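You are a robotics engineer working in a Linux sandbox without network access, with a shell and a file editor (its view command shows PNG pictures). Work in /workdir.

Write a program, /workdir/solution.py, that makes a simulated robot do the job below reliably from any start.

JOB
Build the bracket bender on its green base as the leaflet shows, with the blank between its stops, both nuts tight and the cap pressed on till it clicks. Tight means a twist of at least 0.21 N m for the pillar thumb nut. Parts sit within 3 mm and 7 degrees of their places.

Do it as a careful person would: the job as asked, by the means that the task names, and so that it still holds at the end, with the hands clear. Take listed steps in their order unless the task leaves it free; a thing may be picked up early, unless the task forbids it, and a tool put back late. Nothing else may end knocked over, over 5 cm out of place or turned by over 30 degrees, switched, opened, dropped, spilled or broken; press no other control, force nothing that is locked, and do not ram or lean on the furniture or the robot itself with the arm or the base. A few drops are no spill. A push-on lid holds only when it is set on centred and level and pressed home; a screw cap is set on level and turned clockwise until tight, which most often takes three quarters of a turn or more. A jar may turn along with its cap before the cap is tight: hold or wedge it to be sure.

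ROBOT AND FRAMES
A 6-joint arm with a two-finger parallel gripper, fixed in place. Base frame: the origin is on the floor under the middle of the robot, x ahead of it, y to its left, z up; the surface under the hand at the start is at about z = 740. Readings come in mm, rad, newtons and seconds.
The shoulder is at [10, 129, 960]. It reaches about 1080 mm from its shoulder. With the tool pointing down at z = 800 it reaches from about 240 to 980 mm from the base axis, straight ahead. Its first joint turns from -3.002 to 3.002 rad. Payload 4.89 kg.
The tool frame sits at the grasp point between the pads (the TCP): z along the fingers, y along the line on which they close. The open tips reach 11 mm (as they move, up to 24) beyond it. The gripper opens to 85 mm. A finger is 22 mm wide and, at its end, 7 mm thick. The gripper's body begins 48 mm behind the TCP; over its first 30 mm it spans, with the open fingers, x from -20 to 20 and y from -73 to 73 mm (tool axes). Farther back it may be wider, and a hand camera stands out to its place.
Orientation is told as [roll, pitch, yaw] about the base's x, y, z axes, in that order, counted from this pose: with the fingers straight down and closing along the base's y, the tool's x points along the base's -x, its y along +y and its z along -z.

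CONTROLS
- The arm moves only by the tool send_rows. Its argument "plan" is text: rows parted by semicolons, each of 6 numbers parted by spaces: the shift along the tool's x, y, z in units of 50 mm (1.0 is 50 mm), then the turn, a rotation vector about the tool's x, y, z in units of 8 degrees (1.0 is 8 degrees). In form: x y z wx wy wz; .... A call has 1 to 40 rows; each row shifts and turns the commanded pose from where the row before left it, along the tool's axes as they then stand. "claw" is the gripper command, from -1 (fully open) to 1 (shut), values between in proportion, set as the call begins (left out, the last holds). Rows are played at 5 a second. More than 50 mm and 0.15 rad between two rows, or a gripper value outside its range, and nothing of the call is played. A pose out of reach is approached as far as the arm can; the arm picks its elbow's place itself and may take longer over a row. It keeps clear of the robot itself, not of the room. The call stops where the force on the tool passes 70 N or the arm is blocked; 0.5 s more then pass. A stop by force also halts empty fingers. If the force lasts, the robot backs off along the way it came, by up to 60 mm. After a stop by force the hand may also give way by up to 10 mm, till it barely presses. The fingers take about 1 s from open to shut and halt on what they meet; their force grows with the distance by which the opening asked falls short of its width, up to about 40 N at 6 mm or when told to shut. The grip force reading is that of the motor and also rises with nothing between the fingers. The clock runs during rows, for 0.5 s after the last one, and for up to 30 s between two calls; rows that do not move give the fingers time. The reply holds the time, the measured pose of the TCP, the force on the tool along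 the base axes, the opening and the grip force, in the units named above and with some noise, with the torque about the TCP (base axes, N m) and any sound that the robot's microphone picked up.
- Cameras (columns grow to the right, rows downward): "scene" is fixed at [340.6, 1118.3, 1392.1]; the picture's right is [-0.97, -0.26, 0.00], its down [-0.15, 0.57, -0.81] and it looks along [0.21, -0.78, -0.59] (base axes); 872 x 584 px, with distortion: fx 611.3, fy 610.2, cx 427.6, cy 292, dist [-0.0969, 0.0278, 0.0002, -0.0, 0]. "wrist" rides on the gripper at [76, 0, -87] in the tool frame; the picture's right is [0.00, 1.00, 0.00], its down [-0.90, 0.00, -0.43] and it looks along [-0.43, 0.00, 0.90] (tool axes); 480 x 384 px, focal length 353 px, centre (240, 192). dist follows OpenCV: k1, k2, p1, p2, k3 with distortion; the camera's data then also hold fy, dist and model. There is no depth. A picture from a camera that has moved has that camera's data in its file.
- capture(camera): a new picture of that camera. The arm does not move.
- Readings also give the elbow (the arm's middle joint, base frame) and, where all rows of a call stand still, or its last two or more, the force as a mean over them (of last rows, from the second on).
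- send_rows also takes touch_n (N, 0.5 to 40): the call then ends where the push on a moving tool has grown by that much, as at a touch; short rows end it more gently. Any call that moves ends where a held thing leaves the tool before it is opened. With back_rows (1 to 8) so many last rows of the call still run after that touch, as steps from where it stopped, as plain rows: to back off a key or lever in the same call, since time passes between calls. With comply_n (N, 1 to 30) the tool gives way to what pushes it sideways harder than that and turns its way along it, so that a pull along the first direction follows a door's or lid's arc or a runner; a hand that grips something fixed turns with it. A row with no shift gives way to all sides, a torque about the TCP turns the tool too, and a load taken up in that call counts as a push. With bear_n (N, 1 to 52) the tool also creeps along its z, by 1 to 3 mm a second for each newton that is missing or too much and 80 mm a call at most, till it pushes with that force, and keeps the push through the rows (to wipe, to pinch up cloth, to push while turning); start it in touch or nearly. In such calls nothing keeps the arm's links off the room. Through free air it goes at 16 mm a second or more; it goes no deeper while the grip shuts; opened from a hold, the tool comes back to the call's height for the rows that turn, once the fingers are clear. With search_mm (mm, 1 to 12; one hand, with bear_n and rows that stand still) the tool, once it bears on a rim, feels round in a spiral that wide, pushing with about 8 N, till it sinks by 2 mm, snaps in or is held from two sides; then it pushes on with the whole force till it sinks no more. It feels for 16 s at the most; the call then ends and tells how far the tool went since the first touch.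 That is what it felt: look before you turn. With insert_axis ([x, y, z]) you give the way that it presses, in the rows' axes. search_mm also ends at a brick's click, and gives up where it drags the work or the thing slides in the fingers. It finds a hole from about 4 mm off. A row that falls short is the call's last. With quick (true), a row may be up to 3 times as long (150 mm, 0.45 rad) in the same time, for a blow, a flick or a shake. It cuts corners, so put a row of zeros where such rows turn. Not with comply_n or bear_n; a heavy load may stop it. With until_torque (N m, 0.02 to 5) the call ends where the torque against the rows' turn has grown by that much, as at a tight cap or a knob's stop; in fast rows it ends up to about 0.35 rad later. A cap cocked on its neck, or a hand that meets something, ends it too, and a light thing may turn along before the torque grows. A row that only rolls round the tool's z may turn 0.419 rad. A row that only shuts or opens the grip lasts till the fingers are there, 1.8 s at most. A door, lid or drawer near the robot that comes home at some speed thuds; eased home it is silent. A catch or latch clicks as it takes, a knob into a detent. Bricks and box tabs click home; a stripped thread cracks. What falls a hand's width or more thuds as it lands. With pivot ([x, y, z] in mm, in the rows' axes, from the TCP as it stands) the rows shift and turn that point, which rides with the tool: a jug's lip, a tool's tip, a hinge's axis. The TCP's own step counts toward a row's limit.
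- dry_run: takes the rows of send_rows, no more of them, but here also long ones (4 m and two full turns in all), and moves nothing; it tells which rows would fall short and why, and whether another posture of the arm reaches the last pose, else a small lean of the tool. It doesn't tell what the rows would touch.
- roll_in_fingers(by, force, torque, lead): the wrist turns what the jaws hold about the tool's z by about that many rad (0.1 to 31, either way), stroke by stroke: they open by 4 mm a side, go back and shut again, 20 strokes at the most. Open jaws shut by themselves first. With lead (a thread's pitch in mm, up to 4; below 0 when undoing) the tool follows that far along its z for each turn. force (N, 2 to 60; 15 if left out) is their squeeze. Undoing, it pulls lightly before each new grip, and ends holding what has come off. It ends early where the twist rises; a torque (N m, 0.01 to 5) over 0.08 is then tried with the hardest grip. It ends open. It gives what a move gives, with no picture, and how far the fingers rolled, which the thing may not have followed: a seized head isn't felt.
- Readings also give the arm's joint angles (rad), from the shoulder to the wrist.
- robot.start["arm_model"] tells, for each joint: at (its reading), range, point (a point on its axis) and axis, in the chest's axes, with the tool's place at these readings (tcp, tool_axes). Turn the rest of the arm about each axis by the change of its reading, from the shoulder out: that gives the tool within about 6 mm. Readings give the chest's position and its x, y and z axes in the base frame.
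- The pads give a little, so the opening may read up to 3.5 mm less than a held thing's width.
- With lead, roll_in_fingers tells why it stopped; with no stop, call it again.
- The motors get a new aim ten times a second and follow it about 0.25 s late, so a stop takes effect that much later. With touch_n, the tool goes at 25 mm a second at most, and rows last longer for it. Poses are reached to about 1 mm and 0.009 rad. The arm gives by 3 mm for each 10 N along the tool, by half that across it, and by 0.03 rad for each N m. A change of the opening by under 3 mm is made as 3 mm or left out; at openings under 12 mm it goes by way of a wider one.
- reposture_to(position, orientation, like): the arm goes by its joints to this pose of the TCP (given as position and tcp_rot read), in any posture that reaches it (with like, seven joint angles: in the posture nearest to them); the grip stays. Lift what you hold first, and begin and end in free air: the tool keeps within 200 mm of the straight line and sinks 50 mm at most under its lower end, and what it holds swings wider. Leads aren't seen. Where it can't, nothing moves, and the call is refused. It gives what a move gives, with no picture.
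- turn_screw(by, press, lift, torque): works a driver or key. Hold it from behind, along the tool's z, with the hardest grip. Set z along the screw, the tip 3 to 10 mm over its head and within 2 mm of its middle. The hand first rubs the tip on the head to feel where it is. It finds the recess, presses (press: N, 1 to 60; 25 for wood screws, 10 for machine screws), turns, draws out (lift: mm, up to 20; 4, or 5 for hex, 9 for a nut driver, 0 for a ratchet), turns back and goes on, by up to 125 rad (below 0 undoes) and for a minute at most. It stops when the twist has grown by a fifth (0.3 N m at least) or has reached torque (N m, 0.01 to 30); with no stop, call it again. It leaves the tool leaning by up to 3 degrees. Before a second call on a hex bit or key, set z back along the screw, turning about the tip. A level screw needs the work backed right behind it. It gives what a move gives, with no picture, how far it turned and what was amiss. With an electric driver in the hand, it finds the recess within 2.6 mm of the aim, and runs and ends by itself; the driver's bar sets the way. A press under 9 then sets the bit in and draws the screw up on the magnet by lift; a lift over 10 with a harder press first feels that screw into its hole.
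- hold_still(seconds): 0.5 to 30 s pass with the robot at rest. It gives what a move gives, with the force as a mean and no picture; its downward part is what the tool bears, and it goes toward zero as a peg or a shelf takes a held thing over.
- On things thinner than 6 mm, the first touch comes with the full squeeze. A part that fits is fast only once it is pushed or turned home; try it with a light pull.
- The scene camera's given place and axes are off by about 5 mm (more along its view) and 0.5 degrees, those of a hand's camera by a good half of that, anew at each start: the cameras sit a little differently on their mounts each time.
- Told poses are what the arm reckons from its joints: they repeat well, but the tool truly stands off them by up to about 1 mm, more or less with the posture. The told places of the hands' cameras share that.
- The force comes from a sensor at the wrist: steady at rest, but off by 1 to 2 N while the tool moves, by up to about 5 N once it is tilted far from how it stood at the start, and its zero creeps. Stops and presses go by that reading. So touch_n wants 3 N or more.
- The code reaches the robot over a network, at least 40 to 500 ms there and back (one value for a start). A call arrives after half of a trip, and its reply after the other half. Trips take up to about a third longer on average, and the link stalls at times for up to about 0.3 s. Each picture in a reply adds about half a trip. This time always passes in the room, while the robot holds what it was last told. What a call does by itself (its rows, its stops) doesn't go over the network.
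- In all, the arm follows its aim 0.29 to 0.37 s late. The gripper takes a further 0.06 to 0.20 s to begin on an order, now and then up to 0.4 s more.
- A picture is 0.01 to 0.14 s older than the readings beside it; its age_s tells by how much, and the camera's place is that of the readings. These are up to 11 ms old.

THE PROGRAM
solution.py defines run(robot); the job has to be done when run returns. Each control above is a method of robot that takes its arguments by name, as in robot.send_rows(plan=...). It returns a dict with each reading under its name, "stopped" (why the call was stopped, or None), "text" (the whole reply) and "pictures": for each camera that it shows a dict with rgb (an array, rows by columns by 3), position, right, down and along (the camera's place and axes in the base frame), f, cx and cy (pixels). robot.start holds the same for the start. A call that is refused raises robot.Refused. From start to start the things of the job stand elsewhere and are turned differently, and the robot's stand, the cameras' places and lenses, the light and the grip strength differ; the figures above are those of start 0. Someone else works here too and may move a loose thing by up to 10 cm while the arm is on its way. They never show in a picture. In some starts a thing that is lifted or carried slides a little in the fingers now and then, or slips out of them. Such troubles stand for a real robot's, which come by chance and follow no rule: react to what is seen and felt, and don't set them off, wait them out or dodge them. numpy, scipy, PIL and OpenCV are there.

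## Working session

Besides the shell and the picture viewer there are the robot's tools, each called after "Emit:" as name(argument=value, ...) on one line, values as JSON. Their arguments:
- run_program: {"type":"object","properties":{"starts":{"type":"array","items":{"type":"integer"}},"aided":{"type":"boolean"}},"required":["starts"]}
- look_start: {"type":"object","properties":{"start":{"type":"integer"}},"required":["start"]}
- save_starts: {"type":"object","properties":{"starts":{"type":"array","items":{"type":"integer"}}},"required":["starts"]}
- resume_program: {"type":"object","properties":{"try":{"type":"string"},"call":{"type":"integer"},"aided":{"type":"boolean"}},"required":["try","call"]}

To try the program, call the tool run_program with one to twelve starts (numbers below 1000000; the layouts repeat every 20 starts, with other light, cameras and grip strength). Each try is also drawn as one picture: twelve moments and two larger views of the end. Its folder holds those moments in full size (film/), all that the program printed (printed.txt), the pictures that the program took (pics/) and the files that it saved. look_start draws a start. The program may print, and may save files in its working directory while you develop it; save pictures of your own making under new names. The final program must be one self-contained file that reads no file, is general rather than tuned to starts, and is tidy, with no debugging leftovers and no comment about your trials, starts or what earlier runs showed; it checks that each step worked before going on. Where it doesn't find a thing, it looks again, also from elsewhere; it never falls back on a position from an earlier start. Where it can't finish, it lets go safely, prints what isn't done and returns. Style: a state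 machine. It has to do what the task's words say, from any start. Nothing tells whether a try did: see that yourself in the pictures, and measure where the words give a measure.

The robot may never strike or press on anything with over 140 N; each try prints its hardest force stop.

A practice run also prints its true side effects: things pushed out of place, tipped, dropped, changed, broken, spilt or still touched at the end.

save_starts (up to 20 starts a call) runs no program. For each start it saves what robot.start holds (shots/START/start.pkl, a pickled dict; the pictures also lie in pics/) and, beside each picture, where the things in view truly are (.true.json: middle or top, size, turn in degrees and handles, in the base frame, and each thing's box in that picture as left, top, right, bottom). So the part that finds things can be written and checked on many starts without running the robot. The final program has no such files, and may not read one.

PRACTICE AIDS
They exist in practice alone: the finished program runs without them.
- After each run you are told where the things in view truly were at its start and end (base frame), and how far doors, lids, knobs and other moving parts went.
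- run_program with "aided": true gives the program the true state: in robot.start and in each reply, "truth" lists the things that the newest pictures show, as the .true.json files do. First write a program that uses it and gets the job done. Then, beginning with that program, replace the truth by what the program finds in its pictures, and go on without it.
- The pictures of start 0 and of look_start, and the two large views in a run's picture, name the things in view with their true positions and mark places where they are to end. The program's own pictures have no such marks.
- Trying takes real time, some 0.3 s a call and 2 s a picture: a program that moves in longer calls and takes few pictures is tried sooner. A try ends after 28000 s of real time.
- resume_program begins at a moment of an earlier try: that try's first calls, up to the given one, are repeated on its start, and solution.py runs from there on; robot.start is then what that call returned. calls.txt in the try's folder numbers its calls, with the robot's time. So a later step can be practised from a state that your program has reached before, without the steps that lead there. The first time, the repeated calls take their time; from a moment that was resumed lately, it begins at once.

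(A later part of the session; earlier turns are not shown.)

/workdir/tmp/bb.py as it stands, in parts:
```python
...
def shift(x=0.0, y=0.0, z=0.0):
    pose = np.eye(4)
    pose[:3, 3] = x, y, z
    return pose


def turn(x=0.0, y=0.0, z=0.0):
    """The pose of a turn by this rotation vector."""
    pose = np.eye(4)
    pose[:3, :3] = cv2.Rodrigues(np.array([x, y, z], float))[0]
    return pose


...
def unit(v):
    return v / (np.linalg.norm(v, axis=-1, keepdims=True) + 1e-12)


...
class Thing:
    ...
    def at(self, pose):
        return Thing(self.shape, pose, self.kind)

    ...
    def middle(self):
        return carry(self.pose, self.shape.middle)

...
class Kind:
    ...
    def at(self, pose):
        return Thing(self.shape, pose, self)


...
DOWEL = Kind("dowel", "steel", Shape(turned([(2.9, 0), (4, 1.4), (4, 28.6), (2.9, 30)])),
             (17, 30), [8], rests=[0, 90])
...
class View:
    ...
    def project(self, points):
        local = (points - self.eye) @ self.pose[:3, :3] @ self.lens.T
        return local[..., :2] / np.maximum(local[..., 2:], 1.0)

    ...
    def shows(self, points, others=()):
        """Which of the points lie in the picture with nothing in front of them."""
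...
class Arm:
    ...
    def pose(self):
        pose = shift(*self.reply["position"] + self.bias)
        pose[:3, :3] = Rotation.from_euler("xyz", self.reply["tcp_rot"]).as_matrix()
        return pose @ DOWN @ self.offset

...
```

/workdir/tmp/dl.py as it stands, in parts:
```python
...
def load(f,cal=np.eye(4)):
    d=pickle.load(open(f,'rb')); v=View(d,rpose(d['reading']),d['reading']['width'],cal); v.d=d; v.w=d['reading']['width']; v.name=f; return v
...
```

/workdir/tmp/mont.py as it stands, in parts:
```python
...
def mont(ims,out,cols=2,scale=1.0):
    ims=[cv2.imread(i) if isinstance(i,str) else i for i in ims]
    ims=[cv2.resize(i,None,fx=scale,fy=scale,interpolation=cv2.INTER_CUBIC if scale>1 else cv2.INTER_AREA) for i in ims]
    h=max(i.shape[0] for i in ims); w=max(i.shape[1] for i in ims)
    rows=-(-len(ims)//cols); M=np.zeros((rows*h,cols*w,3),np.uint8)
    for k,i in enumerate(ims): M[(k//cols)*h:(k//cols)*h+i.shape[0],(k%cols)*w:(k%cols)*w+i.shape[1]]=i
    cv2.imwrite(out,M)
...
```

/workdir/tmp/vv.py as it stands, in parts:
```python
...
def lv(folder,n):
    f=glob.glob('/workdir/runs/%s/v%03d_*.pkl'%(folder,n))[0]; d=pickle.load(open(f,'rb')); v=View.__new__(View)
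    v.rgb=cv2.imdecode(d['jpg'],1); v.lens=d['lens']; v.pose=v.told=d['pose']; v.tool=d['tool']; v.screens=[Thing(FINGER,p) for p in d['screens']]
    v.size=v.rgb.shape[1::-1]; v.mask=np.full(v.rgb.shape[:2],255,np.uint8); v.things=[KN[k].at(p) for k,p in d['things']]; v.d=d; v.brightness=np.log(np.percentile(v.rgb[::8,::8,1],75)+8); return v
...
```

```bash
cd /workdir/tmp; for f in vv.py ts.py t52.py t53.py t56.py t60.py t69.py ed.py lint.py; do echo "=== $f"; cat $f; done; cat ../build.sh
```

```text
=== vv.py
# vv.py folder cols scale n1 n2 ... [crop] [raw]: montage of kept views with overlays
from dl import *
def lv(folder,n):
    f=glob.glob('/workdir/runs/%s/v%03d_*.pkl'%(folder,n))[0]; d=pickle.load(open(f,'rb')); v=View.__new__(View)
    v.rgb=cv2.imdecode(d['jpg'],1); v.lens=d['lens']; v.pose=v.told=d['pose']; v.tool=d['tool']; v.screens=[Thing(FINGER,p) for p in d['screens']]
    v.size=v.rgb.shape[1::-1]; v.mask=np.full(v.rgb.shape[:2],255,np.uint8); v.things=[KN[k].at(p) for k,p in d['things']]; v.d=d; v.brightness=np.log(np.percentile(v.rgb[::8,::8,1],75)+8); return v
if __name__=='__main__':
    a=sys.argv[1:]; ims=[]
    for n in [int(x) for x in a[3:] if x.isdigit()]:
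        v=lv(a[0],n); s=float(a[2])
        if 'crop' in a:
            im=draw(v,v.things[-1:],4,crop=25,size=int(s),others=v.things)
            if 'both' in a:
                p=v.project(v.edges_of(v.things[-1],v.things[:-1])[0]); lo=np.maximum(p.min(0)-25,0).astype(int); hi=(p.max(0)+25).astype(int)
                ims.append(cv2.resize(v.rgb[lo[1]:hi[1],lo[0]:hi[0],::-1],im.shape[1::-1],interpolation=cv2.INTER_CUBIC))
        else: im=draw(v,[] if 'raw' in a else v.things,s)
        cv2.putText(im,str(n),(3,14),0,.5,(0,0,255),1); ims.append(im)
    mont(ims,'/workdir/tmp/a.png',int(a[1]))
=== ts.py
# ts.py folder... : replay the first two scans offline (no close looks) and compare with the truth
from vv import *
import bb,re,collections
NAMES={'channel die':'die','scribed bracket blank':'blank','punch plate':'plate','forming punch':'punch','steel dowel':'dowel','blank stop':'stop','spring seat':'spring seat','urethane spring':'spring','guide bush':'bush','pillar washer':'washer'}
def truth(st):
    txt=open('/workdir/tmp/survey.txt').read().split('== %d '%(st%20))[1].split('==')[0]
    return [(NAMES[m[1]],np.array(eval(m[2]))) for m in re.finditer(r'\n    ([a-z ]+) (\[[^\]]*\])',txt) if m[1] in NAMES]
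class R: pass
def state(folder,name,k=0):
    f=open('/workdir/runs/%s/states.pkl'%folder,'rb')
    while True:
        n,s,d=pickle.load(f)
        if s==name:
            k-=1
            if k<0: break
    r=R(); r.start=pickle.load(open('/workdir/runs/%s/first.pkl'%folder,'rb')); b=Builder(r); memo={}
    for o,dd in zip((b,b.bench,b.arm),d):
        for a,v in dd.items(): setattr(o,a,unplain(v,memo))
    b.arm.can=lambda *a:True
    return b
if __name__=='__main__':
  verbose='-v' in sys.argv
  if not verbose: bb.log=lambda *a:None
  for folder in [a for a in sys.argv[1:] if a!='-v']:
    b=state(folder,'find_parts').bench; t0=time.time()
    S=[int(g.split('/v')[1][:3]) for g in sorted(glob.glob('../runs/%s/v*_scan.pkl'%folder))][:12]; asked=[]
    def look(p,dist,yaw=None,swing=0):
        if dist==290: return lv(folder,S.pop(0))
        asked.append(p); v=lv(folder,1); v.pose=shift(5000,0,0)@v.pose; return v
    b.look=look
    for board in b.boards: b.scan(board.middle,[h[0] for h in HOMES[board.kind]])
    T=truth(int(folder.split('start')[1])); L=list(b.loose); out=[]
    for n,p in T:
        m=[t for t in L if t.kind.name==n and np.linalg.norm(t.middle-p)<4.5]
        if m: L.remove(m[0])
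        else: out.append('%s %s%s'%('doubt' if any(np.linalg.norm(a-p)<15 for a in asked) else 'MISS',n,p))
    c=collections.Counter(t.kind.name for t in b.loose)
    out+=['EXTRA '+ps(t) for t in L if t.kind.name not in('nut','cap','washer') or lean(t.pose)>.1]+['no '+k for k,n in (('nut',2),('cap',1),('washer',2)) if c[k]<n]
    print(folder,'%.0fs'%(time.time()-t0),len(asked)//2,'looks','; '.join(out))
=== t52.py
# ortho of top face of part from its aim views
from vv import *
import re
def views(kind,tag,runs='01[78]'):
    for f in sorted(glob.glob('/workdir/runs/%s_start*'%runs)):
        for p in sorted(glob.glob(f+'/v*_%s.pkl'%tag)):
            d=pickle.load(open(p,'rb'))
            if d['things'][-1][0]==kind: yield os.path.basename(f),lv(os.path.basename(f),int(os.path.basename(p)[1:4]))
def ortho(v,pose,z,xr,yr,k):
    X,Y=np.meshgrid(np.arange(xr[0],xr[1],1/k),np.arange(yr[0],yr[1],1/k))
    P=carry(pose,np.stack([X,Y,0*X+z],-1).reshape(-1,3)); q=np.float32(v.project(P)).reshape(*X.shape,2)
    im=cv2.remap(v.rgb[:,:,::-1].copy(),q,None,cv2.INTER_CUBIC)
    for x in range(int(np.ceil(xr[0]/10))*10,int(xr[1]),10):
        for y in range(int(np.ceil(yr[0]/10))*10,int(yr[1]),10): cv2.circle(im,(int((x-xr[0])*k),int((y-yr[0])*k)),1,(255,0,255),-1)
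    return im
if __name__=='__main__':
    ims=[]
    for f,v in list(views('plate','aim'))[:8]:
        t=v.things[-1]; pose=t.pose
        if carry(inverse(pose),v.eye)[0]<0: pose=pose@turn(z=np.pi)
        im=ortho(v,pose,11.8,(-30,115),(-32,32),5); cv2.putText(im,f,(3,14),0,.5,(0,0,255),1); ims.append(im)
    mont(ims,'/workdir/tmp/a.png',2)
=== t53.py
from t52 import *
def crop(v,t,size,others=(),m=8):
    p=v.project(v.edges_of(t,others)[0]); lo=np.maximum(p.min(0)-m,0).astype(int); hi=(p.max(0)+m).astype(int)
    k=size/max(hi-lo); 
    im=cv2.resize(v.rgb[lo[1]:hi[1],lo[0]:hi[0],::-1],None,fx=k,fy=k,interpolation=cv2.INTER_CUBIC)
    for q in (p-lo+.5)*k-.5: cv2.circle(im,(int(round(q[0])),int(round(q[1]))),1,(255,0,255),-1)
    return im
if __name__=='__main__':
    ims=[]
    for a in sys.argv[4:]:
        k,tag,n=a.split(':'); k=k.replace('_',' ')
        f,v=[x for x in views(k,tag,'018') if x[0].endswith(sys.argv[3])][int(n)]
        t=KN[k].at(v.things[-1].pose); others=v.things[:-1]
        t=fit(t,[v],others,slack=(1,1,.02,.001,.001,.02),reaches=(3,2,1.5,1.2))
        ims.append(crop(v,t,float(sys.argv[1]),others))
    mont(ims,'/workdir/tmp/a.png',int(sys.argv[2]))
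=== t56.py
# planner coverage for dropped parts: t56.py n kind...
from ts import *
bb.log=lambda *a:None
def st(folder,kind):
    f=open('/workdir/runs/%s/states.pkl'%folder,'rb'); out=None
    while True:
        try: n,s,d=pickle.load(f)
        except EOFError: break
        if s=='bring' and STEPS[d[0]['todo'][1][0][1]].kind is kind: out=d
    r=R(); r.start=pickle.load(open('/workdir/runs/%s/first.pkl'%folder,'rb')); b=Builder(r); memo={}
    for o,dd in zip((b,b.bench,b.arm),out):
        for a,v in dd.items(): setattr(o,a,unplain(v,memo))
    b.arm.can=lambda *a:True; b.bench.load=None
    return b
def samples(kind,n,seed=0):
    rng=np.random.default_rng(seed); B=[st(f,kind) for f in ('018_start71','018_start75','018_start79','018_start66')]; out=[]
    while len(out)<n:
        b=B[len(out)%4]; be=b.bench; a=b.part.middle; z=carry(b.planner.places(b.step)[0],[0,0,0])
        p=a+(z-a)*rng.uniform(0,1)+rng.normal(0,30,3)
        slant=rng.choice(kind.rests) if kind not in (DOWEL,STOP,SPRING) else np.pi/2
        for floor in sorted(be.floors(p,30)):
            t=next(laid(kind,slant,floor,[rng.integers(2)*np.pi*0])); t=t.at(shift(*p[:2])@turn(z=rng.uniform(0,6.28))@t.pose)
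            near=[o for o in be.things() if o.near(t.middle,t.shape.size+5)]
            gap=min([o.distance(t.hull).min() for o in near]+[9])
            below=np.append(t.middle[:2],floor-2)
            if gap>-0.6 and be.may_rest(t) and (below[2]<be.table or any(o.distance(below)<0 for o in near)): out.append((b,t)); break
    return out
if __name__=='__main__':
  for name in sys.argv[2:]:
    kind=KN[name.replace('_',' ')]; t0=time.time(); res=collections.Counter(); bad=[]
    for b,t in samples(kind,int(sys.argv[1])):
        b.bench.loose.append(t); p=b.planner.plan(t,b.step); b.bench.loose.remove(t)
        res['none' if p is None else 'direct' if p[2] is None else 'up' if p[2]==0 else 'lay']+=1
        if p is None: bad.append('(%d %d %d L%d)'%(*carry(inverse(b.bench.base.pose),t.middle),np.degrees(lean(t.pose))))
    print(name,dict(res),'%.0fs'%(time.time()-t0),' '.join(bad),flush=True)
=== t60.py
from t52 import *
import collections
NAMES={'channel die':'die','scribed bracket blank':'blank','punch plate':'plate','forming punch':'punch','steel dowel':'dowel','blank stop':'stop','spring seat':'spring seat','urethane spring':'spring','guide bush':'bush','pillar washer':'washer','striking cap':'cap','pillar thumb nut':'nut','bender base':'base'}
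def tr(v,t):
    T=v.d['truth']; T=T['things'] if isinstance(T,dict) and 'things' in T else T
    if isinstance(T,dict): T=T['wrist']
    c=[x for x in T if NAMES.get(x['name'])==t.kind.name]
    return min(c,key=lambda x:np.linalg.norm(np.array(x['centre'])-t.middle)) if c else None
if __name__=='__main__':
  for kind in ('dowel','die','stop','blank','spring seat','spring','plate','bush','punch','washer','nut','cap'):
    out=[];A=[]
    for f,v in views(kind,'aim','019'):
        x=tr(v,v.things[-1])
        if x and np.linalg.norm(np.array(x['centre'])-v.things[-1].middle)<5: A.append((np.array(x['centre'])-v.things[-1].middle)@v.tool[:3,:3])
    D=[]
    for f,v in views(kind,'load','019'):
        h=v.things[-1]; x=tr(v,h)
        if x and lean(v.tool@DOWN)<.1:
            d=(np.array(x['centre'])-h.middle)@v.tool[:3,:3]
            if np.linalg.norm(d)<30: D.append(np.r_[d,x['tilt']]); out.append('%s:%.1f/%.1f%s'%(f[-2:],d[0],d[2],'t%d'%x['tilt'] if x['tilt']%180 else '')) if abs(d[0]-np.median(A,0)[0])>1.3 or abs(d[2]-np.median(A,0)[2])>1.5 or x['tilt']%180>2 else 0
    print(kind,'aim',np.median(A,0).round(1),np.std(A,0).round(1),'load',len(D),np.median(D,0).round(1),' '.join(out[:22]))
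=== t69.py
from vv import *
import sys
def zoom(v,p,r,size):
    c=v.project(np.array(p,float)); k=r*v.lens[0,0]/np.linalg.norm(v.eye-p); M=np.array([[size/2/k,0,size/2-c[0]*size/2/k],[0,size/2/k,size/2-c[1]*size/2/k]])
    return cv2.warpAffine(v.rgb[:,:,::-1].copy(),M,(size,size),flags=cv2.INTER_CUBIC),M
def shot(folder,n,p,r,size=400,t=None):
    v=lv(folder,n); im,M=zoom(v,p,r,size)
    if t is not None:
        for q in v.project(v.edges_of(t,[x for x in v.things if x.kind is not t.kind])[0])@M[:,:2].T+M[:,2]: cv2.circle(im,(int(round(q[0])),int(round(q[1]))),1,(255,0,255),-1)
    cv2.putText(im,'%s %d'%(folder[-2:],n),(3,14),0,.5,(0,0,255),1); return im
if __name__=='__main__':
    N=[int(os.path.basename(g)[1:4]) for g in sorted(glob.glob('../runs/020_start67/v*_check.pkl'))][-2:]
    ims=[shot('020_start67',n,[601,84,834],70) for n in N]+[shot('020_start91',n,[652,191,750],35) for n in (136,137)]+[shot('020_start91',n,[371,361,749],28) for n in (140,141,142,153)]
    mont(ims,'/workdir/tmp/a.png',4)
=== ed.py
def sub(f,a,b):
    f='/workdir/src/'+f+'.py'; s=open(f).read(); assert s.count(a)==1,(f,a,s.count(a)); open(f,'w').write(s.replace(a,b))
def func(f,name,new):
    """replace a def/class (any indent) by name"""
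    import re
    f='/workdir/src/'+f+'.py'; L=open(f).read().split('\n')
    idx=[i for i,l in enumerate(L) if re.match(r'\s*(def|class) %s\b'%name,l)]; assert len(idx)==1,(f,name,idx)
    i=idx[0]; ind=len(L[i])-len(L[i].lstrip()); j=i+1
    while j<len(L) and (not L[j].strip() or len(L[j])-len(L[j].lstrip())>ind): j+=1
    while not L[j-1].strip(): j-=1
    open(f,'w').write('\n'.join(L[:i]+(new.strip('\n').split('\n') if new.strip() else [])+L[j:]))
=== lint.py
# crude check for undefined names / attributes in the built file
import ast,builtins,sys,re
src=open('/workdir/tmp/bb.py').read(); T=ast.parse(src); sys.path.insert(0,'/workdir/tmp'); import bb
def names(n): return {x.id for x in ast.walk(n) if isinstance(x,ast.Name) and isinstance(x.ctx,ast.Store)}|{a.arg for x in ast.walk(n) if isinstance(x,ast.arguments) for a in x.args+x.kwonlyargs+[y for y in (x.vararg,x.kwarg) if y]}|{x.name for x in ast.walk(n) if isinstance(x,(ast.FunctionDef,ast.ExceptHandler))}
F=[n for n in T.body if isinstance(n,ast.FunctionDef)]+[m for n in T.body if isinstance(n,ast.ClassDef) for m in n.body if isinstance(m,ast.FunctionDef)]
for f in F:
    for x in ast.walk(f):
        if isinstance(x,ast.Name) and x.id not in names(f) and not hasattr(bb,x.id) and not hasattr(builtins,x.id): print('undefined',x.id,'in',f.name)
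A={x.attr for x in ast.walk(T) if isinstance(x,ast.Attribute) and isinstance(x.ctx,ast.Store)}|{f.name for f in F}
for x in ast.walk(T):
    if isinstance(x,ast.Attribute) and isinstance(x.value,(ast.Name,ast.Attribute)) and getattr(x.value,'id',getattr(x.value,'attr','')) in('self','arm','bench','planner','view') and x.attr not in A: print('attr',x.attr,x.lineno)
for f in F:
    if len(re.findall(r'\b%s\b'%f.name,src))<2 and f.name[:2]!='__': print('unused',f.name)
#!/bin/bash
# ./build.sh [dev [folder call state] | final]
cd /workdir; cat src/[0-9]*.py > tmp/bb.py
if [ "$1" = dev ]; then cp tmp/bb.py solution.py; if [ -n "$2" ]; then sed -i "s/^RESUME = None/RESUME = ('$2', $3, '$4')/" solution.py; fi; fi
if [ "$1" = final ]; then grep -v '# dev$' tmp/bb.py > tmp/final.py; fi
```

View /workdir/tmp/a.png

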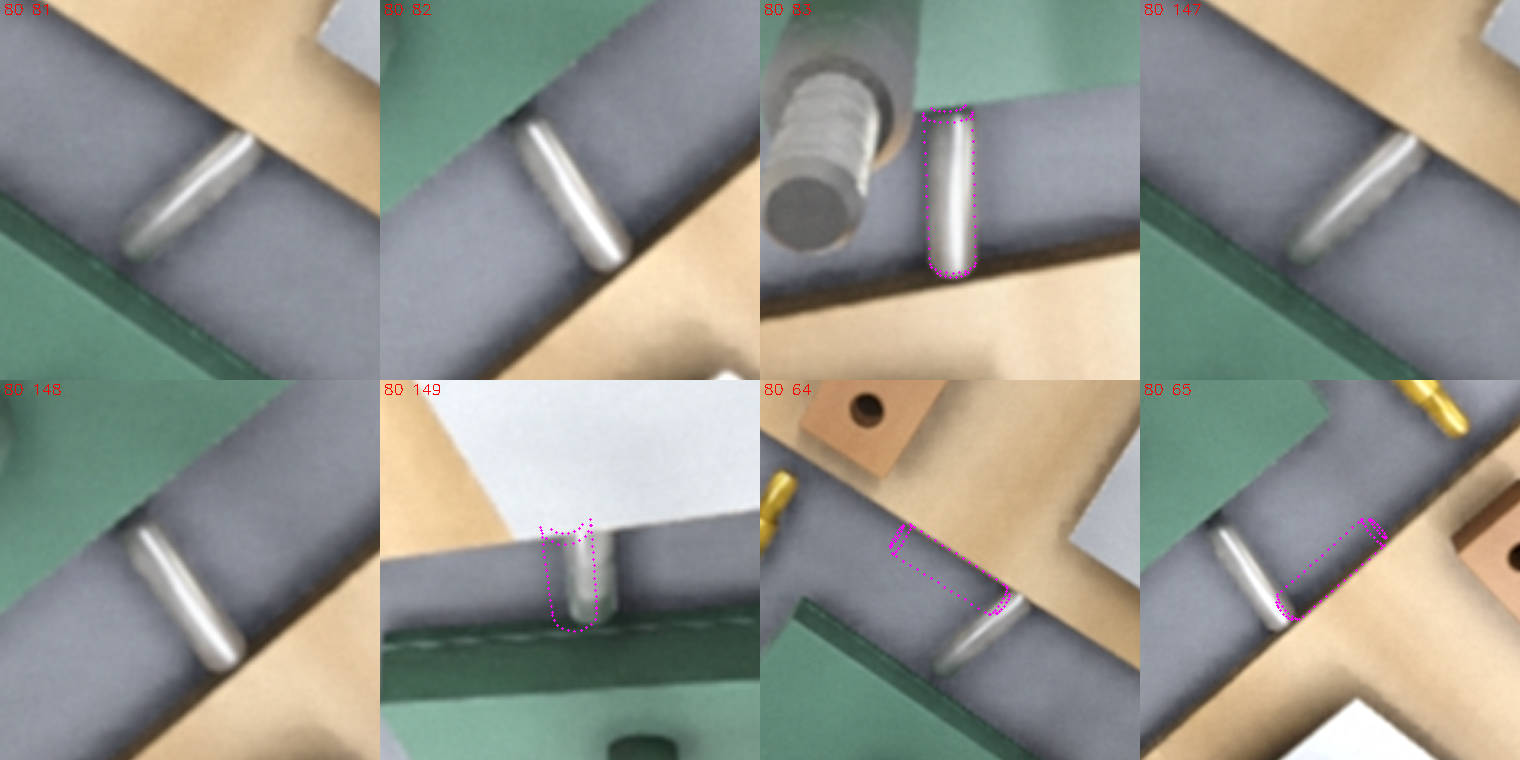

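```bash
cd /workdir; grep -n -v "^  \[v" runs/020_start80/log.txt | awk 'NR>30 && NR<215' | cut -c1-210 | grep -v "rival\|polish\|  load\|gone"
```

```text
40:  found bush (598.2 65.6 758.3) L0.0 Y-8.7 0.55
41:  board die board (607.9 602.8 750.8) L0.1 Y-85.7 0.39
49:  found blank (609.2 554.8 760.3) L0.0 Y-85.6 0.66
51:  found spring seat (538.2 695.6 758.1) L0.0 Y-85.3 0.61
53:  found spring seat (541.8 643.9 758.5) L0.0 Y-85.6 0.58
55:  found die (677.0 559.8 759.4) L0.0 Y-85.7 0.51
57:  found stop (535.1 451.9 742.9) L90.0 Y-84.4 0.62
59:  found spring (616.1 721.6 770.9) L0.0 Y-3.4 0.59
60:  doubtful [(0.59, 'spring (616.1 721.6 770.9) L0.0 Y-3.4'), (0.58, 'spring (616.1 721.7 770.6) L0.0 Y1.6'), (0.5, 'stop (536.9 520.9 762.2) L0.0 Y-85.7'), (0.5, 'stop (536.6 521.4 762.8) L0.0 Y0.1')]
61: close look at stop (536.9 520.9 762.2) L0.0 Y-85.7
65:  found stop (537.7 520.7 764.2) L3.0 Y-85.7 0.51
67:  found dowel (551.8 552.7 764.3) L0.0 Y0.1 0.61
68:  doubtful [(0.61, 'dowel (551.8 552.7 764.3) L0.0 Y0.1'), (0.36, 'dowel (547.9 546.9 775.7) L0.0 Y0.2'), (0.31, 'dowel (566.9 548.9 752.3) L90.0 Y171.2'), (0.3, 'dowel (582.2 462.9 754.2) L0.0 Y-0.0')]
69: close look at spring (689.0 689.9 769.9) L0.0 Y3.1
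73:  found spring (688.0 690.5 771.5) L0.0 Y-1.5 0.62
74:  doubtful [(0.26, 'dowel (700.7 648.3 752.8) L90.0 Y91.2'), (0.25, 'dowel (700.4 648.6 752.5) L90.0 Y-87.0'), (0.21, 'dowel (648.2 705.3 752.5) L90.0 Y-16.0'), (0.21, 'dowel (697.2 669.3 763.5) L0.0 Y0.0')]
75: close look at dowel (591.7 461.6 743.7) L90.0 Y82.6
78:  doubtful [(0.42, 'dowel (597.7 460.6 751.9) L90.0 Y-99.7'), (0.36, 'dowel (595.9 461.4 743.8) L90.0 Y-102.1'), (0.35, 'dowel (590.4 459.9 743.7) L90.0 Y91.6'), (0.34, 'dowel (596.1 460.3 744.4) L90.0 Y-91.
79: close look at dowel (587.1 457.4 743.1) L90.0 Y-88.2
82:  doubtful [(0.42, 'dowel (591.8 460.3 752.0) L78.8 Y-85.7'), (0.36, 'dowel (591.4 458.6 743.0) L90.0 Y-96.9'), (0.35, 'dowel (589.3 460.3 751.9) L90.0 Y-90.3'), (0.34, 'dowel (593.4 460.6 743.8) L90.0 Y-84.
83:CHOOSE t=224 cpu=69 call=80 dowel -40.00
84:HUNT t=224 cpu=69 call=80 dowel -40.00
85:  board die board (607.9 602.7 750.9) L0.1 Y-85.8 0.56
92:  doubtful [(0.44, 'dowel (587.9 456.1 741.3) L81.2 Y-97.3'), (0.39, 'dowel (587.6 456.7 742.7) L90.0 Y88.8'), (0.38, 'dowel (593.0 461.0 743.1) L90.0 Y79.9'), (0.37, 'dowel (594.3 460.1 743.6) L90.0 Y-84.8'
93: close look at dowel (587.9 456.1 741.3) L81.2 Y-97.3
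96:  doubtful [(0.35, 'dowel (591.9 461.2 743.7) L90.0 Y89.8'), (0.34, 'dowel (591.8 458.9 741.4) L81.2 Y-100.7'), (0.33, 'dowel (590.9 460.7 752.5) L90.0 Y-84.3'), (0.32, 'dowel (594.3 460.9 743.8) L90.0 Y-85.
97: close look at dowel (587.6 456.7 742.7) L90.0 Y88.8
100:  doubtful [(0.37, 'dowel (595.7 461.5 743.7) L90.0 Y77.0'), (0.35, 'dowel (588.7 456.5 743.4) L90.0 Y89.2'), (0.35, 'dowel (602.3 498.4 760.6) L103.6 Y-166.4'), (0.33, 'dowel (595.3 460.5 743.6) L90.0 Y-96
101: close look at dowel (618.9 707.0 752.7) L90.0 Y-173.3
104:  doubtful [(0.24, 'dowel (619.6 706.7 752.7) L90.0 Y-164.2'), (0.19, 'dowel (610.9 694.0 752.0) L90.0 Y-91.5'), (0.18, 'dowel (610.0 700.9 763.4) L0.0 Y-0.0'), (0.16, 'dowel (670.3 718.1 752.3) L90.0 Y89.0
105: close look at dowel (531.9 534.3 763.8) L0.0 Y-0.0
108:  doubtful [(0.33, 'dowel (582.4 475.6 754.7) L0.0 Y-0.0'), (0.22, 'dowel (528.9 482.2 763.3) L0.0 Y-0.0'), (0.21, 'dowel (531.6 506.6 775.8) L0.0 Y-0.1'), (0.2, 'dowel (531.4 506.7 776.0) L0.0 Y-0.0')]
109:CHOOSE t=321 cpu=91 call=116 dowel -40.00
110:HUNT t=321 cpu=91 call=116 dowel -40.00
117:  doubtful [(0.38, 'dowel (594.9 461.6 744.1) L90.0 Y-86.4'), (0.36, 'dowel (579.5 473.5 743.4) L97.8 Y4.4'), (0.33, 'dowel (524.9 516.6 761.8) L90.0 Y89.1'), (0.31, 'dowel (587.8 455.6 744.0) L90.0 Y86.5')
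118: close look at dowel (594.9 461.6 744.1) L90.0 Y-86.4
121:  doubtful [(0.4, 'dowel (594.4 461.6 743.7) L90.0 Y-100.8'), (0.37, 'dowel (590.7 460.4 743.6) L90.0 Y88.9'), (0.36, 'dowel (594.4 461.2 743.9) L90.0 Y-84.6'), (0.33, 'dowel (589.8 460.6 752.0) L90.0 Y-90.
122: close look at dowel (579.5 473.5 743.4) L97.8 Y4.4
125:  doubtful [(0.4, 'dowel (588.4 456.9 743.9) L90.0 Y88.5'), (0.39, 'dowel (594.0 461.6 744.1) L90.0 Y78.4'), (0.33, 'dowel (579.6 473.9 743.1) L97.8 Y1.8'), (0.32, 'dowel (537.3 461.4 762.5) L0.0 Y0.2')]
126: close look at dowel (524.9 516.6 761.8) L90.0 Y89.1
129:  doubtful [(0.32, 'dowel (581.8 471.4 754.6) L0.0 Y0.0'), (0.29, 'dowel (523.2 517.3 761.6) L90.0 Y94.1'), (0.26, 'dowel (539.9 543.6 752.4) L90.0 Y-163.1'), (0.25, 'dowel (524.8 471.6 754.9) L0.0 Y0.0')]
130: close look at dowel (587.8 455.6 744.0) L90.0 Y86.5
133:  doubtful [(0.43, 'dowel (591.2 459.1 743.8) L90.0 Y80.2'), (0.41, 'dowel (595.5 461.3 744.5) L90.0 Y-103.4'), (0.4, 'dowel (589.4 457.1 743.7) L94.4 Y87.7'), (0.38, 'dowel (625.0 501.9 763.8) L5.8 Y-0.2')
134:CHOOSE t=412 cpu=111 call=152 dowel -40.00
135:  plan dowel (551.8 552.7 764.3) L0.0 Y0.1 slant None open 22 room 12.00 lean 0.00 0.07 short 0.00 load [ 0.    0.   41.67]
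136:AIM t=412 cpu=112 call=153 dowel -40.00
137:  aim dowel (551.6 553.1 764.2) L0.0 Y0.1 0.68 (-0.23 0.40 -0.00 | 0.0 -0.0 0.0)
139:TAKE t=422 cpu=112 call=156 dowel -40.00
140:  at (-0.39 0.18 -0.02 | -0.2 0.0 0.2) 22.40
141:  shut 8.00 21.10 [0.0, 0.4, 0.4]
142:  lifted 8.00 [-0.3, -0.3, -1.1] [0.02, -0.05, 0.0]
143:BRING t=433 cpu=112 call=160 dowel -40.00
148:  stack 0.50 (0.29 -0.40 -0.01 | -0.0 -0.0 -0.1) far 0.55 (0.32 -0.69 0.00 | 0.0 -0.0 0.2)
149:INSERT t=437 cpu=112 call=162 dowel -40.00
150:  start False (-0.37 0.04 -0.03 | 0.2 -0.0 -0.1)
151:  bottom True [ 0.33 -0.1   0.33] 0.00 [-0.1, -0.3, 1.1]
152:RELEASE t=445 cpu=112 call=165 dowel -40.00
153:CHECK t=448 cpu=112 call=167 dowel -40.00
154:  stack 0.60 (0.16 0.10 -0.00 | 0.0 0.0 0.0) far 0.57 (0.17 -0.15 -0.00 | -0.0 -0.0 0.0)
155:  check dowel 0.62 (-0.01 0.20 -0.06 | -0.0 -0.0 -0.0) off 0.20 raised 0.67 (0.56 0.06 0.73 | -0.6 -1.6 0.0) 0.85
157:CHOOSE t=450 cpu=112 call=169 dowel 40.00
158:HUNT t=450 cpu=112 call=169 dowel 40.00
159:  board die board (608.1 602.7 750.7) L0.1 Y-85.7 0.53
166:  doubtful [(0.41, 'dowel (589.7 461.2 743.8) L90.0 Y95.4'), (0.35, 'dowel (588.2 463.2 752.3) L90.0 Y91.4'), (0.34, 'dowel (592.7 460.7 743.3) L90.0 Y78.9'), (0.33, 'dowel (594.2 460.9 744.2) L90.0 Y-86.3'
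167: close look at dowel (589.7 461.2 743.8) L90.0 Y95.4
170:  doubtful [(0.36, 'dowel (590.8 460.8 752.5) L90.0 Y-84.1'), (0.35, 'dowel (588.8 457.1 743.4) L90.0 Y89.0'), (0.34, 'dowel (594.3 462.0 743.8) L90.0 Y-99.5'), (0.34, 'dowel (595.8 460.6 744.2) L90.0 Y-91.
171: close look at dowel (594.2 460.9 744.2) L90.0 Y-86.3
174:  doubtful [(0.39, 'dowel (576.9 469.6 753.0) L76.2 Y-4.1'), (0.39, 'dowel (593.7 460.5 743.6) L90.0 Y-87.3'), (0.34, 'dowel (591.7 460.6 752.3) L90.0 Y-85.5'), (0.34, 'dowel (590.3 457.8 743.2) L90.0 Y91.5
175:  venture dowel (576.9 469.6 753.0) L76.2 Y-4.1 0.39
176:CHOOSE t=512 cpu=131 call=193 dowel 40.00
177:STUDY t=512 cpu=131 call=193 dowel 40.00
183:  study dowel (577.5 470.9 749.3) L90.0 Y4.0 0.42
186:CHOOSE t=529 cpu=131 call=199 dowel 40.00
187:  plan dowel (577.5 470.9 749.3) L90.0 Y4.0 slant 1.57 open 22 room 2.87 lean 0.00 0.00 short 0.00 load [-27.75   0.    23.92]
188:AIM t=529 cpu=134 call=200 dowel 40.00
189:  aim dowel (578.8 471.1 749.3) L90.0 Y4.6 0.40 (-0.00 -0.05 1.27 | -0.6 -0.0 0.0)
191:TAKE t=538 cpu=134 call=203 dowel 40.00
192:  at (-0.45 0.00 0.32 | -0.0 0.0 -0.0) 21.90
193:  shut 0.00 17.10 [-0.2, -0.3, 0.8]
194:TROUBLE the fingers did not shut on the dowel
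195:RECOVER t=546 cpu=134 call=206 dowel 40.00
196:CHOOSE t=547 cpu=134 call=207 dowel 40.00
197:HUNT t=547 cpu=134 call=207 dowel 40.00
198:  board die board (608.5 602.9 750.7) L0.0 Y-85.5 0.53
205:  doubtful [(0.38, 'dowel (587.9 456.0 742.5) L90.0 Y88.4'), (0.38, 'dowel (538.2 680.8 755.8) L110.1 Y19.2'), (0.37, 'dowel (537.9 682.3 755.3) L69.2 Y-169.8'), (0.36, 'dowel (593.3 461.7 743.6) L90.0 Y86.
206: close look at dowel (587.9 456.0 742.5) L90.0 Y88.4
209:  doubtful [(0.37, 'dowel (591.3 460.0 743.4) L90.0 Y81.3'), (0.37, 'dowel (591.4 459.0 742.6) L90.0 Y81.0'), (0.35, 'dowel (594.4 459.2 743.6) L90.0 Y-83.7'), (0.34, 'dowel (590.9 460.7 752.5) L90.0 Y-84.2
210: close look at dowel (538.2 680.8 755.8) L110.1 Y19.2
213:  doubtful [(0.27, 'dowel (485.0 633.8 744.0) L90.0 Y-85.9'), (0.27, 'dowel (538.7 691.9 752.2) L90.0 Y-51.0'), (0.18, 'dowel (541.2 692.4 752.7) L90.0 Y-98.0'), (0.17, 'dowel (537.8 681.2 756.0) L110.1 Y20
214: close look at dowel (537.9 682.3 755.3) L69.2 Y-169.8
217:  doubtful [(0.22, 'dowel (538.0 682.8 755.4) L69.2 Y-170.7'), (0.18, 'dowel (540.1 693.3 752.5) L90.0 Y-79.8'), (0.18, 'dowel (536.9 653.2 763.3) L0.0 Y0.0'), (0.16, 'dowel (538.0 697.9 752.5) L90.0 Y-93.4
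218: close look at dowel (587.9 456.7 742.3) L90.0 Y-89.0
221:  doubtful [(0.41, 'dowel (594.4 461.2 743.9) L90.0 Y82.9'), (0.41, 'dowel (591.2 458.9 742.6) L90.0 Y-99.2'), (0.35, 'dowel (594.2 461.0 743.6) L90.0 Y-85.6'), (0.3, 'dowel (539.7 514.5 775.9) L0.0 Y0.0')]
222:  venture dowel (594.4 461.2 743.9) L90.0 Y82.9 0.41
223:CHOOSE t=637 cpu=154 call=243 dowel 40.00
224:STUDY t=637 cpu=154 call=243 dowel 40.00
229:  study dowel (594.5 461.3 744.3) L90.0 Y82.3 0.49
232:CHOOSE t=654 cpu=155 call=249 dowel 40.00
233:  plan dowel (594.5 461.3 744.3) L90.0 Y82.3 slant 1.57 open 22 room 6.39 lean 0.00 0.00 short 0.00 load [-15.75   0.    24.03]
234:AIM t=654 cpu=158 call=250 dowel 40.00
235:  aim dowel (594.8 461.1 744.3) L90.0 Y84.3 0.62 (-0.00 -0.86 -0.21 | -1.9 -0.0 0.0)
237:TAKE t=664 cpu=158 call=253 dowel 40.00
238:  at (-0.19 -0.11 0.22 | 0.3 -0.0 -0.2) 22.40
239:  shut 0.00 10.60 [-0.4, -0.7, 6.5]
240:TROUBLE the fingers did not shut on the dowel
241:RECOVER t=671 cpu=158 call=256 dowel 40.00
242:TROUBLE the arm did not arrive (stopped in row 2: the held thing left the tool)
243:RECOVER t=673 cpu=158 call=257 dowel 40.00
244:CHOOSE t=674 cpu=158 call=258 dowel 40.00
245:HUNT t=674 cpu=158 call=258 dowel 40.00
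246:  board die board (608.7 603.0 750.7) L0.1 Y-85.5 0.53
253:  doubtful [(0.36, 'dowel (588.7 457.2 743.5) L90.0 Y88.9'), (0.32, 'dowel (596.3 462.0 744.3) L90.0 Y-86.7'), (0.32, 'dowel (596.2 461.0 744.1) L90.0 Y91.7'), (0.31, 'dowel (540.1 689.7 753.0) L90.0 Y159.4
254: close look at dowel (588.7 457.2 743.5) L90.0 Y88.9
257:  doubtful [(0.38, 'dowel (595.4 461.0 743.6) L90.0 Y-95.9'), (0.38, 'dowel (596.3 461.8 744.3) L90.0 Y-102.2'), (0.35, 'dowel (589.6 457.9 743.7) L90.0 Y-90.7'), (0.35, 'dowel (604.4 497.2 755.0) L90.0 Y-1
258: close look at dowel (596.3 462.0 744.3) L90.0 Y-86.7
261:  doubtful [(0.38, 'dowel (589.4 456.7 743.6) L90.0 Y89.6'), (0.36, 'dowel (596.6 461.9 744.3) L90.0 Y-88.0'), (0.35, 'dowel (577.8 468.9 752.3) L79.1 Y-7.5'), (0.35, 'dowel (597.0 462.3 743.6) L90.0 Y-100.
262: close look at dowel (540.1 689.7 753.0) L90.0 Y159.4
265:  doubtful [(0.21, 'dowel (488.3 703.7 752.5) L90.0 Y-86.8'), (0.18, 'dowel (540.5 692.3 752.8) L90.0 Y99.2'), (0.17, 'dowel (497.4 714.9 750.9) L90.0 Y4.8'), (0.16, 'dowel (536.1 643.3 763.2) L0.0 Y0.0')]
266: close look at dowel (534.9 680.4 761.5) L90.0 Y-4.8
269:  doubtful [(0.35, 'dowel (474.6 622.5 743.6) L90.0 Y4.4'), (0.25, 'dowel (493.4 626.6 753.3) L18.3 Y0.0'), (0.22, 'dowel (474.9 625.3 743.7) L90.0 Y174.6'), (0.19, 'dowel (488.0 703.6 752.4) L90.0 Y-86.8')
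270:  venture dowel (474.6 622.5 743.6) L90.0 Y4.4 0.35
271:CHOOSE t=768 cpu=179 call=294 dowel 40.00
272:STUDY t=768 cpu=179 call=294 dowel 40.00
277:  study dowel (475.7 622.8 742.3) L73.0 Y3.4 0.26
280:TROUBLE the dowel is not where it was
281:RECOVER t=783 cpu=179 call=300 dowel 40.00
282:CHOOSE t=785 cpu=179 call=301 dowel 40.00
283:HUNT t=785 cpu=179 call=301 dowel 40.00
284:  board die board (607.6 602.0 750.9) L0.1 Y-85.7 0.51
291:  doubtful [(0.46, 'dowel (592.5 460.7 743.5) L90.0 Y-97.0'), (0.46, 'dowel (592.9 460.6 743.2) L90.0 Y83.3'), (0.45, 'dowel (592.9 460.7 743.2) L90.0 Y83.3'), (0.41, 'dowel (589.2 461.3 746.3) L82.9 Y94.4'
292: close look at dowel (592.5 460.7 743.5) L90.0 Y-97.0
295:  doubtful [(0.39, 'dowel (592.4 460.6 743.7) L90.0 Y-96.9'), (0.37, 'dowel (597.0 461.0 743.9) L90.0 Y-88.7'), (0.35, 'dowel (596.4 461.6 743.9) L90.0 Y-103.0'), (0.35, 'dowel (595.2 460.1 752.0) L90.0 Y-8
296: close look at dowel (592.9 460.6 743.2) L90.0 Y83.3
299:  doubtful [(0.36, 'dowel (595.0 460.5 752.0) L90.0 Y-88.2'), (0.36, 'dowel (595.8 460.4 752.7) L90.0 Y-101.1'), (0.35, 'dowel (589.9 459.5 751.9) L90.0 Y90.3'), (0.35, 'dowel (602.3 500.0 760.7) L77.4 Y5.7
300: close look at dowel (608.9 452.4 743.7) L90.0 Y178.4
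303:  doubtful [(0.46, 'dowel (592.2 461.2 743.6) L90.0 Y82.2'), (0.42, 'dowel (602.8 498.5 760.9) L87.8 Y0.3'), (0.39, 'dowel (604.3 499.1 756.1) L76.7 Y9.4'), (0.36, 'dowel (590.1 457.9 754.9) L79.4 Y84.7')]
304: close look at dowel (616.8 706.0 752.9) L90.0 Y173.8
307:  doubtful [(0.25, 'dowel (610.8 700.8 763.1) L0.0 Y-8.4'), (0.23, 'dowel (619.8 707.3 752.8) L90.0 Y-165.4'), (0.2, 'dowel (604.7 692.0 763.3) L0.0 Y0.1'), (0.2, 'dowel (610.7 694.3 752.4) L90.0 Y-91.2')]
308:  venture dowel (602.8 498.5 760.9) L87.8 Y0.3 0.42
309:CHOOSE t=872 cpu=198 call=337 dowel 40.00
310:STUDY t=872 cpu=198 call=337 dowel 40.00
316:  study dowel (603.4 499.8 758.7) L86.4 Y4.4 0.39
319:CHOOSE t=886 cpu=199 call=343 dowel 40.00
320:TROUBLE there is no room to grip the dowel
321:RECOVER t=886 cpu=226 call=343 dowel 40.00
322:CHOOSE t=915 cpu=226 call=344 dowel 40.00
323:HUNT t=915 cpu=226 call=344 dowel 40.00
324:  board die board (608.3 602.9 750.7) L0.0 Y-85.6 0.54
331:  doubtful [(0.4, 'dowel (588.9 456.5 742.5) L90.0 Y89.9'), (0.4, 'dowel (596.5 461.4 743.9) L90.0 Y-89.0'), (0.37, 'dowel (538.4 627.5 758.9) L75.1 Y-178.0'), (0.36, 'dowel (595.7 461.3 743.6) L90.0 Y93.3'
332: close look at dowel (588.9 456.5 742.5) L90.0 Y89.9
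335:  doubtful [(0.38, 'dowel (602.6 500.1 760.4) L75.5 Y5.4'), (0.37, 'dowel (595.1 461.0 743.4) L90.0 Y-86.6'), (0.36, 'dowel (589.2 457.6 743.7) L90.0 Y88.9'), (0.34, 'dowel (591.2 459.3 742.6) L90.0 Y94.8')
336: close look at dowel (596.5 461.4 743.9) L90.0 Y-89.0
339:  doubtful [(0.43, 'dowel (577.7 469.7 753.1) L76.7 Y-4.2'), (0.4, 'dowel (596.6 461.5 744.0) L90.0 Y-100.6'), (0.37, 'dowel (596.8 462.5 743.4) L90.0 Y-87.2'), (0.35, 'dowel (589.4 457.5 744.0) L90.0 Y88.0
```

```bash
cd /workdir; grep -h "^  base\|^  board" runs/020_start80/log.txt | head -8; sed -n '/^== 0 /,/^== 1 /p' tmp/survey.txt | grep -i "dowel\|stop"; sed -n '/^== 14 /,/^== 15 /p' tmp/survey.txt | grep -i "dowel\|stop\|base"; for s in 97 93 67 88 76 81 84 86 91 94 99; do grep -h "^  base" runs/020_start$s/log.txt | head -1;  grep -h "^  board" runs/020_start$s/log.txt | sed -n 3,4p; done; grep -n "dowel" runs/020_start94/log.txt | head -30 | cut -c1-200
```

```text
  board punch board (599.9 49.7 752.7) L0.2 Y-89.7 0.60
  board die board (605.8 598.8 750.8) L0.6 Y-85.0 0.53
  base base (600.2 326.5 793.7) L0.1 Y89.5 739.71
  board punch board (600.6 51.5 750.9) L0.0 Y-90.4 0.36
  board die board (607.9 602.8 750.8) L0.1 Y-85.7 0.39
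  board die board (607.9 602.7 750.9) L0.1 Y-85.8 0.56
  board die board (608.1 602.7 750.7) L0.1 Y-85.7 0.53
  board die board (608.5 602.9 750.7) L0.0 Y-85.5 0.53
    steel dowel [552.0, 552.0, 764.0] [8.0, 8.0, 30.0] -123.0 0 [749.0, 779.0]
    blank stop [537.0, 520.0, 763.0] [8.0, 8.0, 27.0] -85.0 0 [750.0, 777.0]
    steel dowel [595.0, 460.0, 744.0] [8.0, 8.0, 30.0] 173.0 90 [739.0, 749.0]
    blank stop [536.0, 450.0, 744.0] [8.0, 8.0, 27.0] 93.0 90 [740.0, 748.0]
    bender base [650.0, 325.0, 794.0] [230.0, 92.0, 108.0] -90.0 0 [740.0, 848.0]
    steel dowel [648.0, 638.0, 764.0] [8.0, 8.0, 30.0] 68.0 0 [749.0, 779.0]
    blank stop [574.0, 524.0, 763.0] [8.0, 8.0, 27.0] -90.0 0 [750.0, 777.0]
    steel dowel [562.0, 456.0, 744.0] [8.0, 8.0, 30.0] 173.0 90 [740.0, 748.0]
    blank stop [574.0, 494.0, 763.0] [8.0, 8.0, 27.0] -90.0 0 [750.0, 777.0]
  base base (600.6 350.5 794.2) L0.2 Y20.8 740.23
  board die board (593.8 652.8 752.1) L0.3 Y-92.5 0.43
  board punch board (601.6 101.5 752.3) L0.3 Y-89.8 0.38
  base base (595.5 216.5 794.8) L0.1 Y177.8 740.77
  board punch board (600.2 -48.8 752.2) L0.2 Y-90.0 0.49
  board die board (600.7 498.2 752.4) L0.3 Y-86.1 0.52
  base base (600.6 75.6 793.7) L0.2 Y90.0 739.70
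  board punch board (596.2 -189.9 751.1) L0.2 Y-91.0 0.40
  board die board (615.9 349.1 750.9) L0.1 Y-88.5 0.45
  base base (585.5 293.5 793.8) L0.2 Y7.3 739.84
  board punch board (606.5 57.7 751.5) L0.2 Y-90.6 0.39
  board die board (601.6 599.5 751.5) L0.4 Y-90.1 0.44
  base base (601.3 375.6 794.0) L0.1 Y90.2 740.02
  board punch board (601.8 101.0 751.5) L0.1 Y-89.9 0.46
  board die board (601.8 651.0 751.5) L0.3 Y-90.0 0.52
  base base (651.4 -174.6 794.7) L0.0 Y90.3 740.71
  board punch board (652.0 -438.9 752.6) L0.2 Y-90.9 0.44
  board die board (678.8 101.6 752.7) L0.4 Y-91.1 0.45
  base base (525.8 454.0 794.2) L0.3 Y39.8 740.20
  board punch board (703.2 278.1 752.5) L0.1 Y-44.2 0.44
  board die board (318.9 673.0 752.7) L0.3 Y-44.9 0.50
  base base (593.4 241.0 793.5) L0.2 Y47.6 739.47
  board punch board (598.0 -50.0 750.9) L0.4 Y-90.5 0.37
  board die board (609.0 502.3 751.0) L0.2 Y-92.9 0.41
  base base (608.7 357.0 794.0) L0.1 Y170.0 739.99
  board punch board (599.2 50.1 751.6) L0.3 Y-90.1 0.38
  board die board (610.2 610.1 751.4) L0.1 Y-94.1 0.44
  base base (649.6 323.9 794.5) L0.1 Y90.2 740.48
  board punch board (649.8 49.1 752.1) L0.3 Y-89.9 0.42
  board die board (650.0 599.3 752.1) L0.4 Y-90.0 0.44
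  base base (659.9 255.4 793.7) L0.1 Y6.0 739.69
  board die board (650.9 602.0 750.9) L0.3 Y-90.0 0.53
  board punch board (651.5 51.9 751.4) L0.3 Y-90.1 0.44
1:FIND_BASE t=0 cpu=1 call=0 dowel -40.00
2:FIND_BOARDS t=5 cpu=1 call=4 dowel -40.00
5:FIND_LEAFLET t=14 cpu=2 call=8 dowel -40.00
7:ADJUST_CAMERA t=18 cpu=2 call=10 dowel -40.00
11:FIND_PARTS t=51 cpu=3 call=26 dowel -40.00
49:  polish dowel (647.4 636.9 764.5) L0.0 Y-0.6 0.69 -> dowel (647.5 637.0 764.5) L1.1 Y-0.6 0.70
50:  found dowel (647.4 636.9 764.5) L0.0 Y-0.6 0.68
51:  doubtful [(0.68, 'dowel (647.4 636.9 764.5) L0.0 Y-0.6'), (0.47, 'dowel (560.4 455.5 744.5) L90.0 Y64.7'), (0.45, 'dowel (562.5 454.9 744.7) L90.0 Y85.4'), (0.45, 'dowel (685.6 726.0 755.1) L0.0 
52: close look at dowel (560.4 455.5 744.5) L90.0 Y64.7
55:  polish dowel (562.7 454.4 744.6) L90.0 Y80.1 0.53 -> dowel (562.6 454.2 745.2) L77.3 Y82.7 0.54
56:  found dowel (562.7 454.4 744.6) L90.0 Y80.1 0.52
57:CHOOSE t=127 cpu=35 call=55 dowel -40.00
58:  plan dowel (647.4 636.9 764.5) L0.0 Y-0.6 slant None open 22 room 12.00 lean 0.00 0.13 short 0.00 load [-0.   -0.   41.67]
59:AIM t=127 cpu=35 call=56 dowel -40.00
60:  aim dowel (647.5 636.8 764.5) L0.0 Y-0.6 0.68 (0.06 -0.15 -0.00 | 0.0 -0.0 -0.0)
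62:TAKE t=136 cpu=36 call=59 dowel -40.00
66:BRING t=145 cpu=36 call=63 dowel -40.00
72:INSERT t=150 cpu=36 call=65 dowel -40.00
75:RELEASE t=157 cpu=36 call=68 dowel -40.00
76:CHECK t=160 cpu=36 call=70 dowel -40.00
78:  check dowel 0.73 (-0.13 0.03 -0.06 | 0.0 -0.0 -0.0) off 0.14 raised 0.72 (-0.15 0.07 -0.32 | 0.2 0.0 -0.0) -0.31
80:CHOOSE t=162 cpu=36 call=72 dowel 40.00
81:STUDY t=162 cpu=36 call=72 dowel 40.00
82:   rival dowel (562.8 454.3 744.5) L90.0 Y79.6 0.52
83:   rival dowel (562.8 454.3 744.4) L90.0 Y79.6 0.52
84:   rival dowel (562.8 454.3 744.4) L90.0 Y-100.4 0.52
85:  polish dowel (562.8 454.3 744.4) L90.0 Y-100.4 0.52 -> dowel (562.7 454.3 744.5) L91.2 Y-100.3 0.54
86:  study dowel (562.8 454.3 744.4) L90.0 Y-100.4 0.52
89:CHOOSE t=175 cpu=36 call=78 dowel 40.00
90:  plan dowel (562.8 454.3 744.4) L90.0 Y-100.4 slant 0.00 open 22 room 10.28 lean 45.00 45.00 short 0.00 load [-6.03 -0.   37.27]
```

```bash
cd /workdir/tmp; ../build.sh; cat > t70.py <<'E'
from t69 import *
import collections
def alltruth(run,name,pred):
    for f in sorted(glob.glob('/workdir/runs/%s_start*'%run)):
        for p in sorted(glob.glob(f+'/v*.pkl')):
            d=pickle.load(open(p,'rb')); T=d.get('truth')
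            if not T: continue
            T=T['things'] if isinstance(T,dict) and 'things' in T else T
            if isinstance(T,dict): T=T.get('wrist',[])
            for x in T:
                if x['name']==name and pred(x): yield os.path.basename(f),int(os.path.basename(p)[1:4]),os.path.basename(p)[5:-4],x
if __name__=='__main__':
    L=list(alltruth('0[12][90]','steel dowel',lambda x:60<x['tilt']<120))
    pickle.dump(L,open('lyd.pkl','wb'))
    c=collections.Counter((f,tuple(np.round(x['centre'])),x['tilt'],x['turn']) for f,n,tag,x in L)
    for k,v in c.items(): print(k[0],np.array(k[1]),k[2:],v)
    print(L[0][3])
E
python t70.py
```

```text
Traceback (most recent call last):
  File "/workdir/tmp/t70.py", line 15, in <module>
    c=collections.Counter((f,tuple(np.round(x['centre'])),x['tilt'],x['turn']) for f,n,tag,x in L)
  File "/workdir/tmp/t70.py", line 15, in <genexpr>
    c=collections.Counter((f,tuple(np.round(x['centre'])),x['tilt'],x['turn']) for f,n,tag,x in L)
                                                                    ~^^^^^^^^
KeyError: 'turn'
```

```bash
cd /workdir/tmp; python - <<'E'
import pickle,collections,numpy as np
L=pickle.load(open('lyd.pkl','rb')); print(L[0][3])
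k=[a for a in L[0][3] if 'turn' in a or 'yaw' in a][0]
c=collections.Counter((f,tuple(int(v) for v in np.round(x['centre'])),x['tilt'],x[k]) for f,n,tag,x in L)
for a,v in c.items(): print(a,v)
E
```

```text
{'name': 'steel dowel', 'centre': [546.0, 217.0, 762.0], 'size': [8.0, 8.0, 30.0], 'yaw': 88.0, 'tilt': 89, 'foot_top_z': [758.0, 766.0]}
('019_start93', (546, 217, 762), 89, 88.0) 18
('020_start80', (595, 460, 744), 90, 173.0) 83
('020_start80', (596, 460, 744), 90, 175.0) 66
('020_start94', (562, 456, 744), 90, 173.0) 20
```

```bash
cd /workdir/tmp; cat > t71.py <<'E'
from t69 import *
L=pickle.load(open('lyd.pkl','rb'))
def lyd(x): return DOWEL.at(shift(*x['centre'])@turn(z=np.radians(x['yaw']-90))@turn(y=np.pi/2)@shift(z=-15))
def strip(v,t,k=6,w=12,l=22):
    ax=t.pose[:3,2]; side=unit(np.cross(ax,v.eye-t.middle))
    S,A=np.meshgrid(np.arange(-w,w,1/k),np.arange(-l,l,1/k))
    P=t.middle+S[...,None]*side+A[...,None]*ax; q=np.float32(v.project(P.reshape(-1,3))).reshape(*S.shape,2)
    return cv2.remap(v.rgb[:,:,::-1].copy(),q,None,cv2.INTER_CUBIC)
if __name__=='__main__':
    ims=[]
    for f in ('019_start93','020_start80','020_start94'):
        c=0
        for ff,n,tag,x in L:
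            if ff!=f: continue
            v=lv(f,n); t=lyd(x)
            if not v.shows(t.middle[None],[])[0]: continue
            im=strip(v,t); cv2.putText(im,'%s %d %s'%(f[-2:],n,tag),(3,14),0,.45,(0,0,255),1)
            for s in (-4,4): im[::8,int((12+s)*6)]=(255,0,255)
            ims.append(im); c+=1
            if c>=11: break
    mont(ims,'/workdir/tmp/a.png',11)
E
python t71.py
```

```text
(no output)
```

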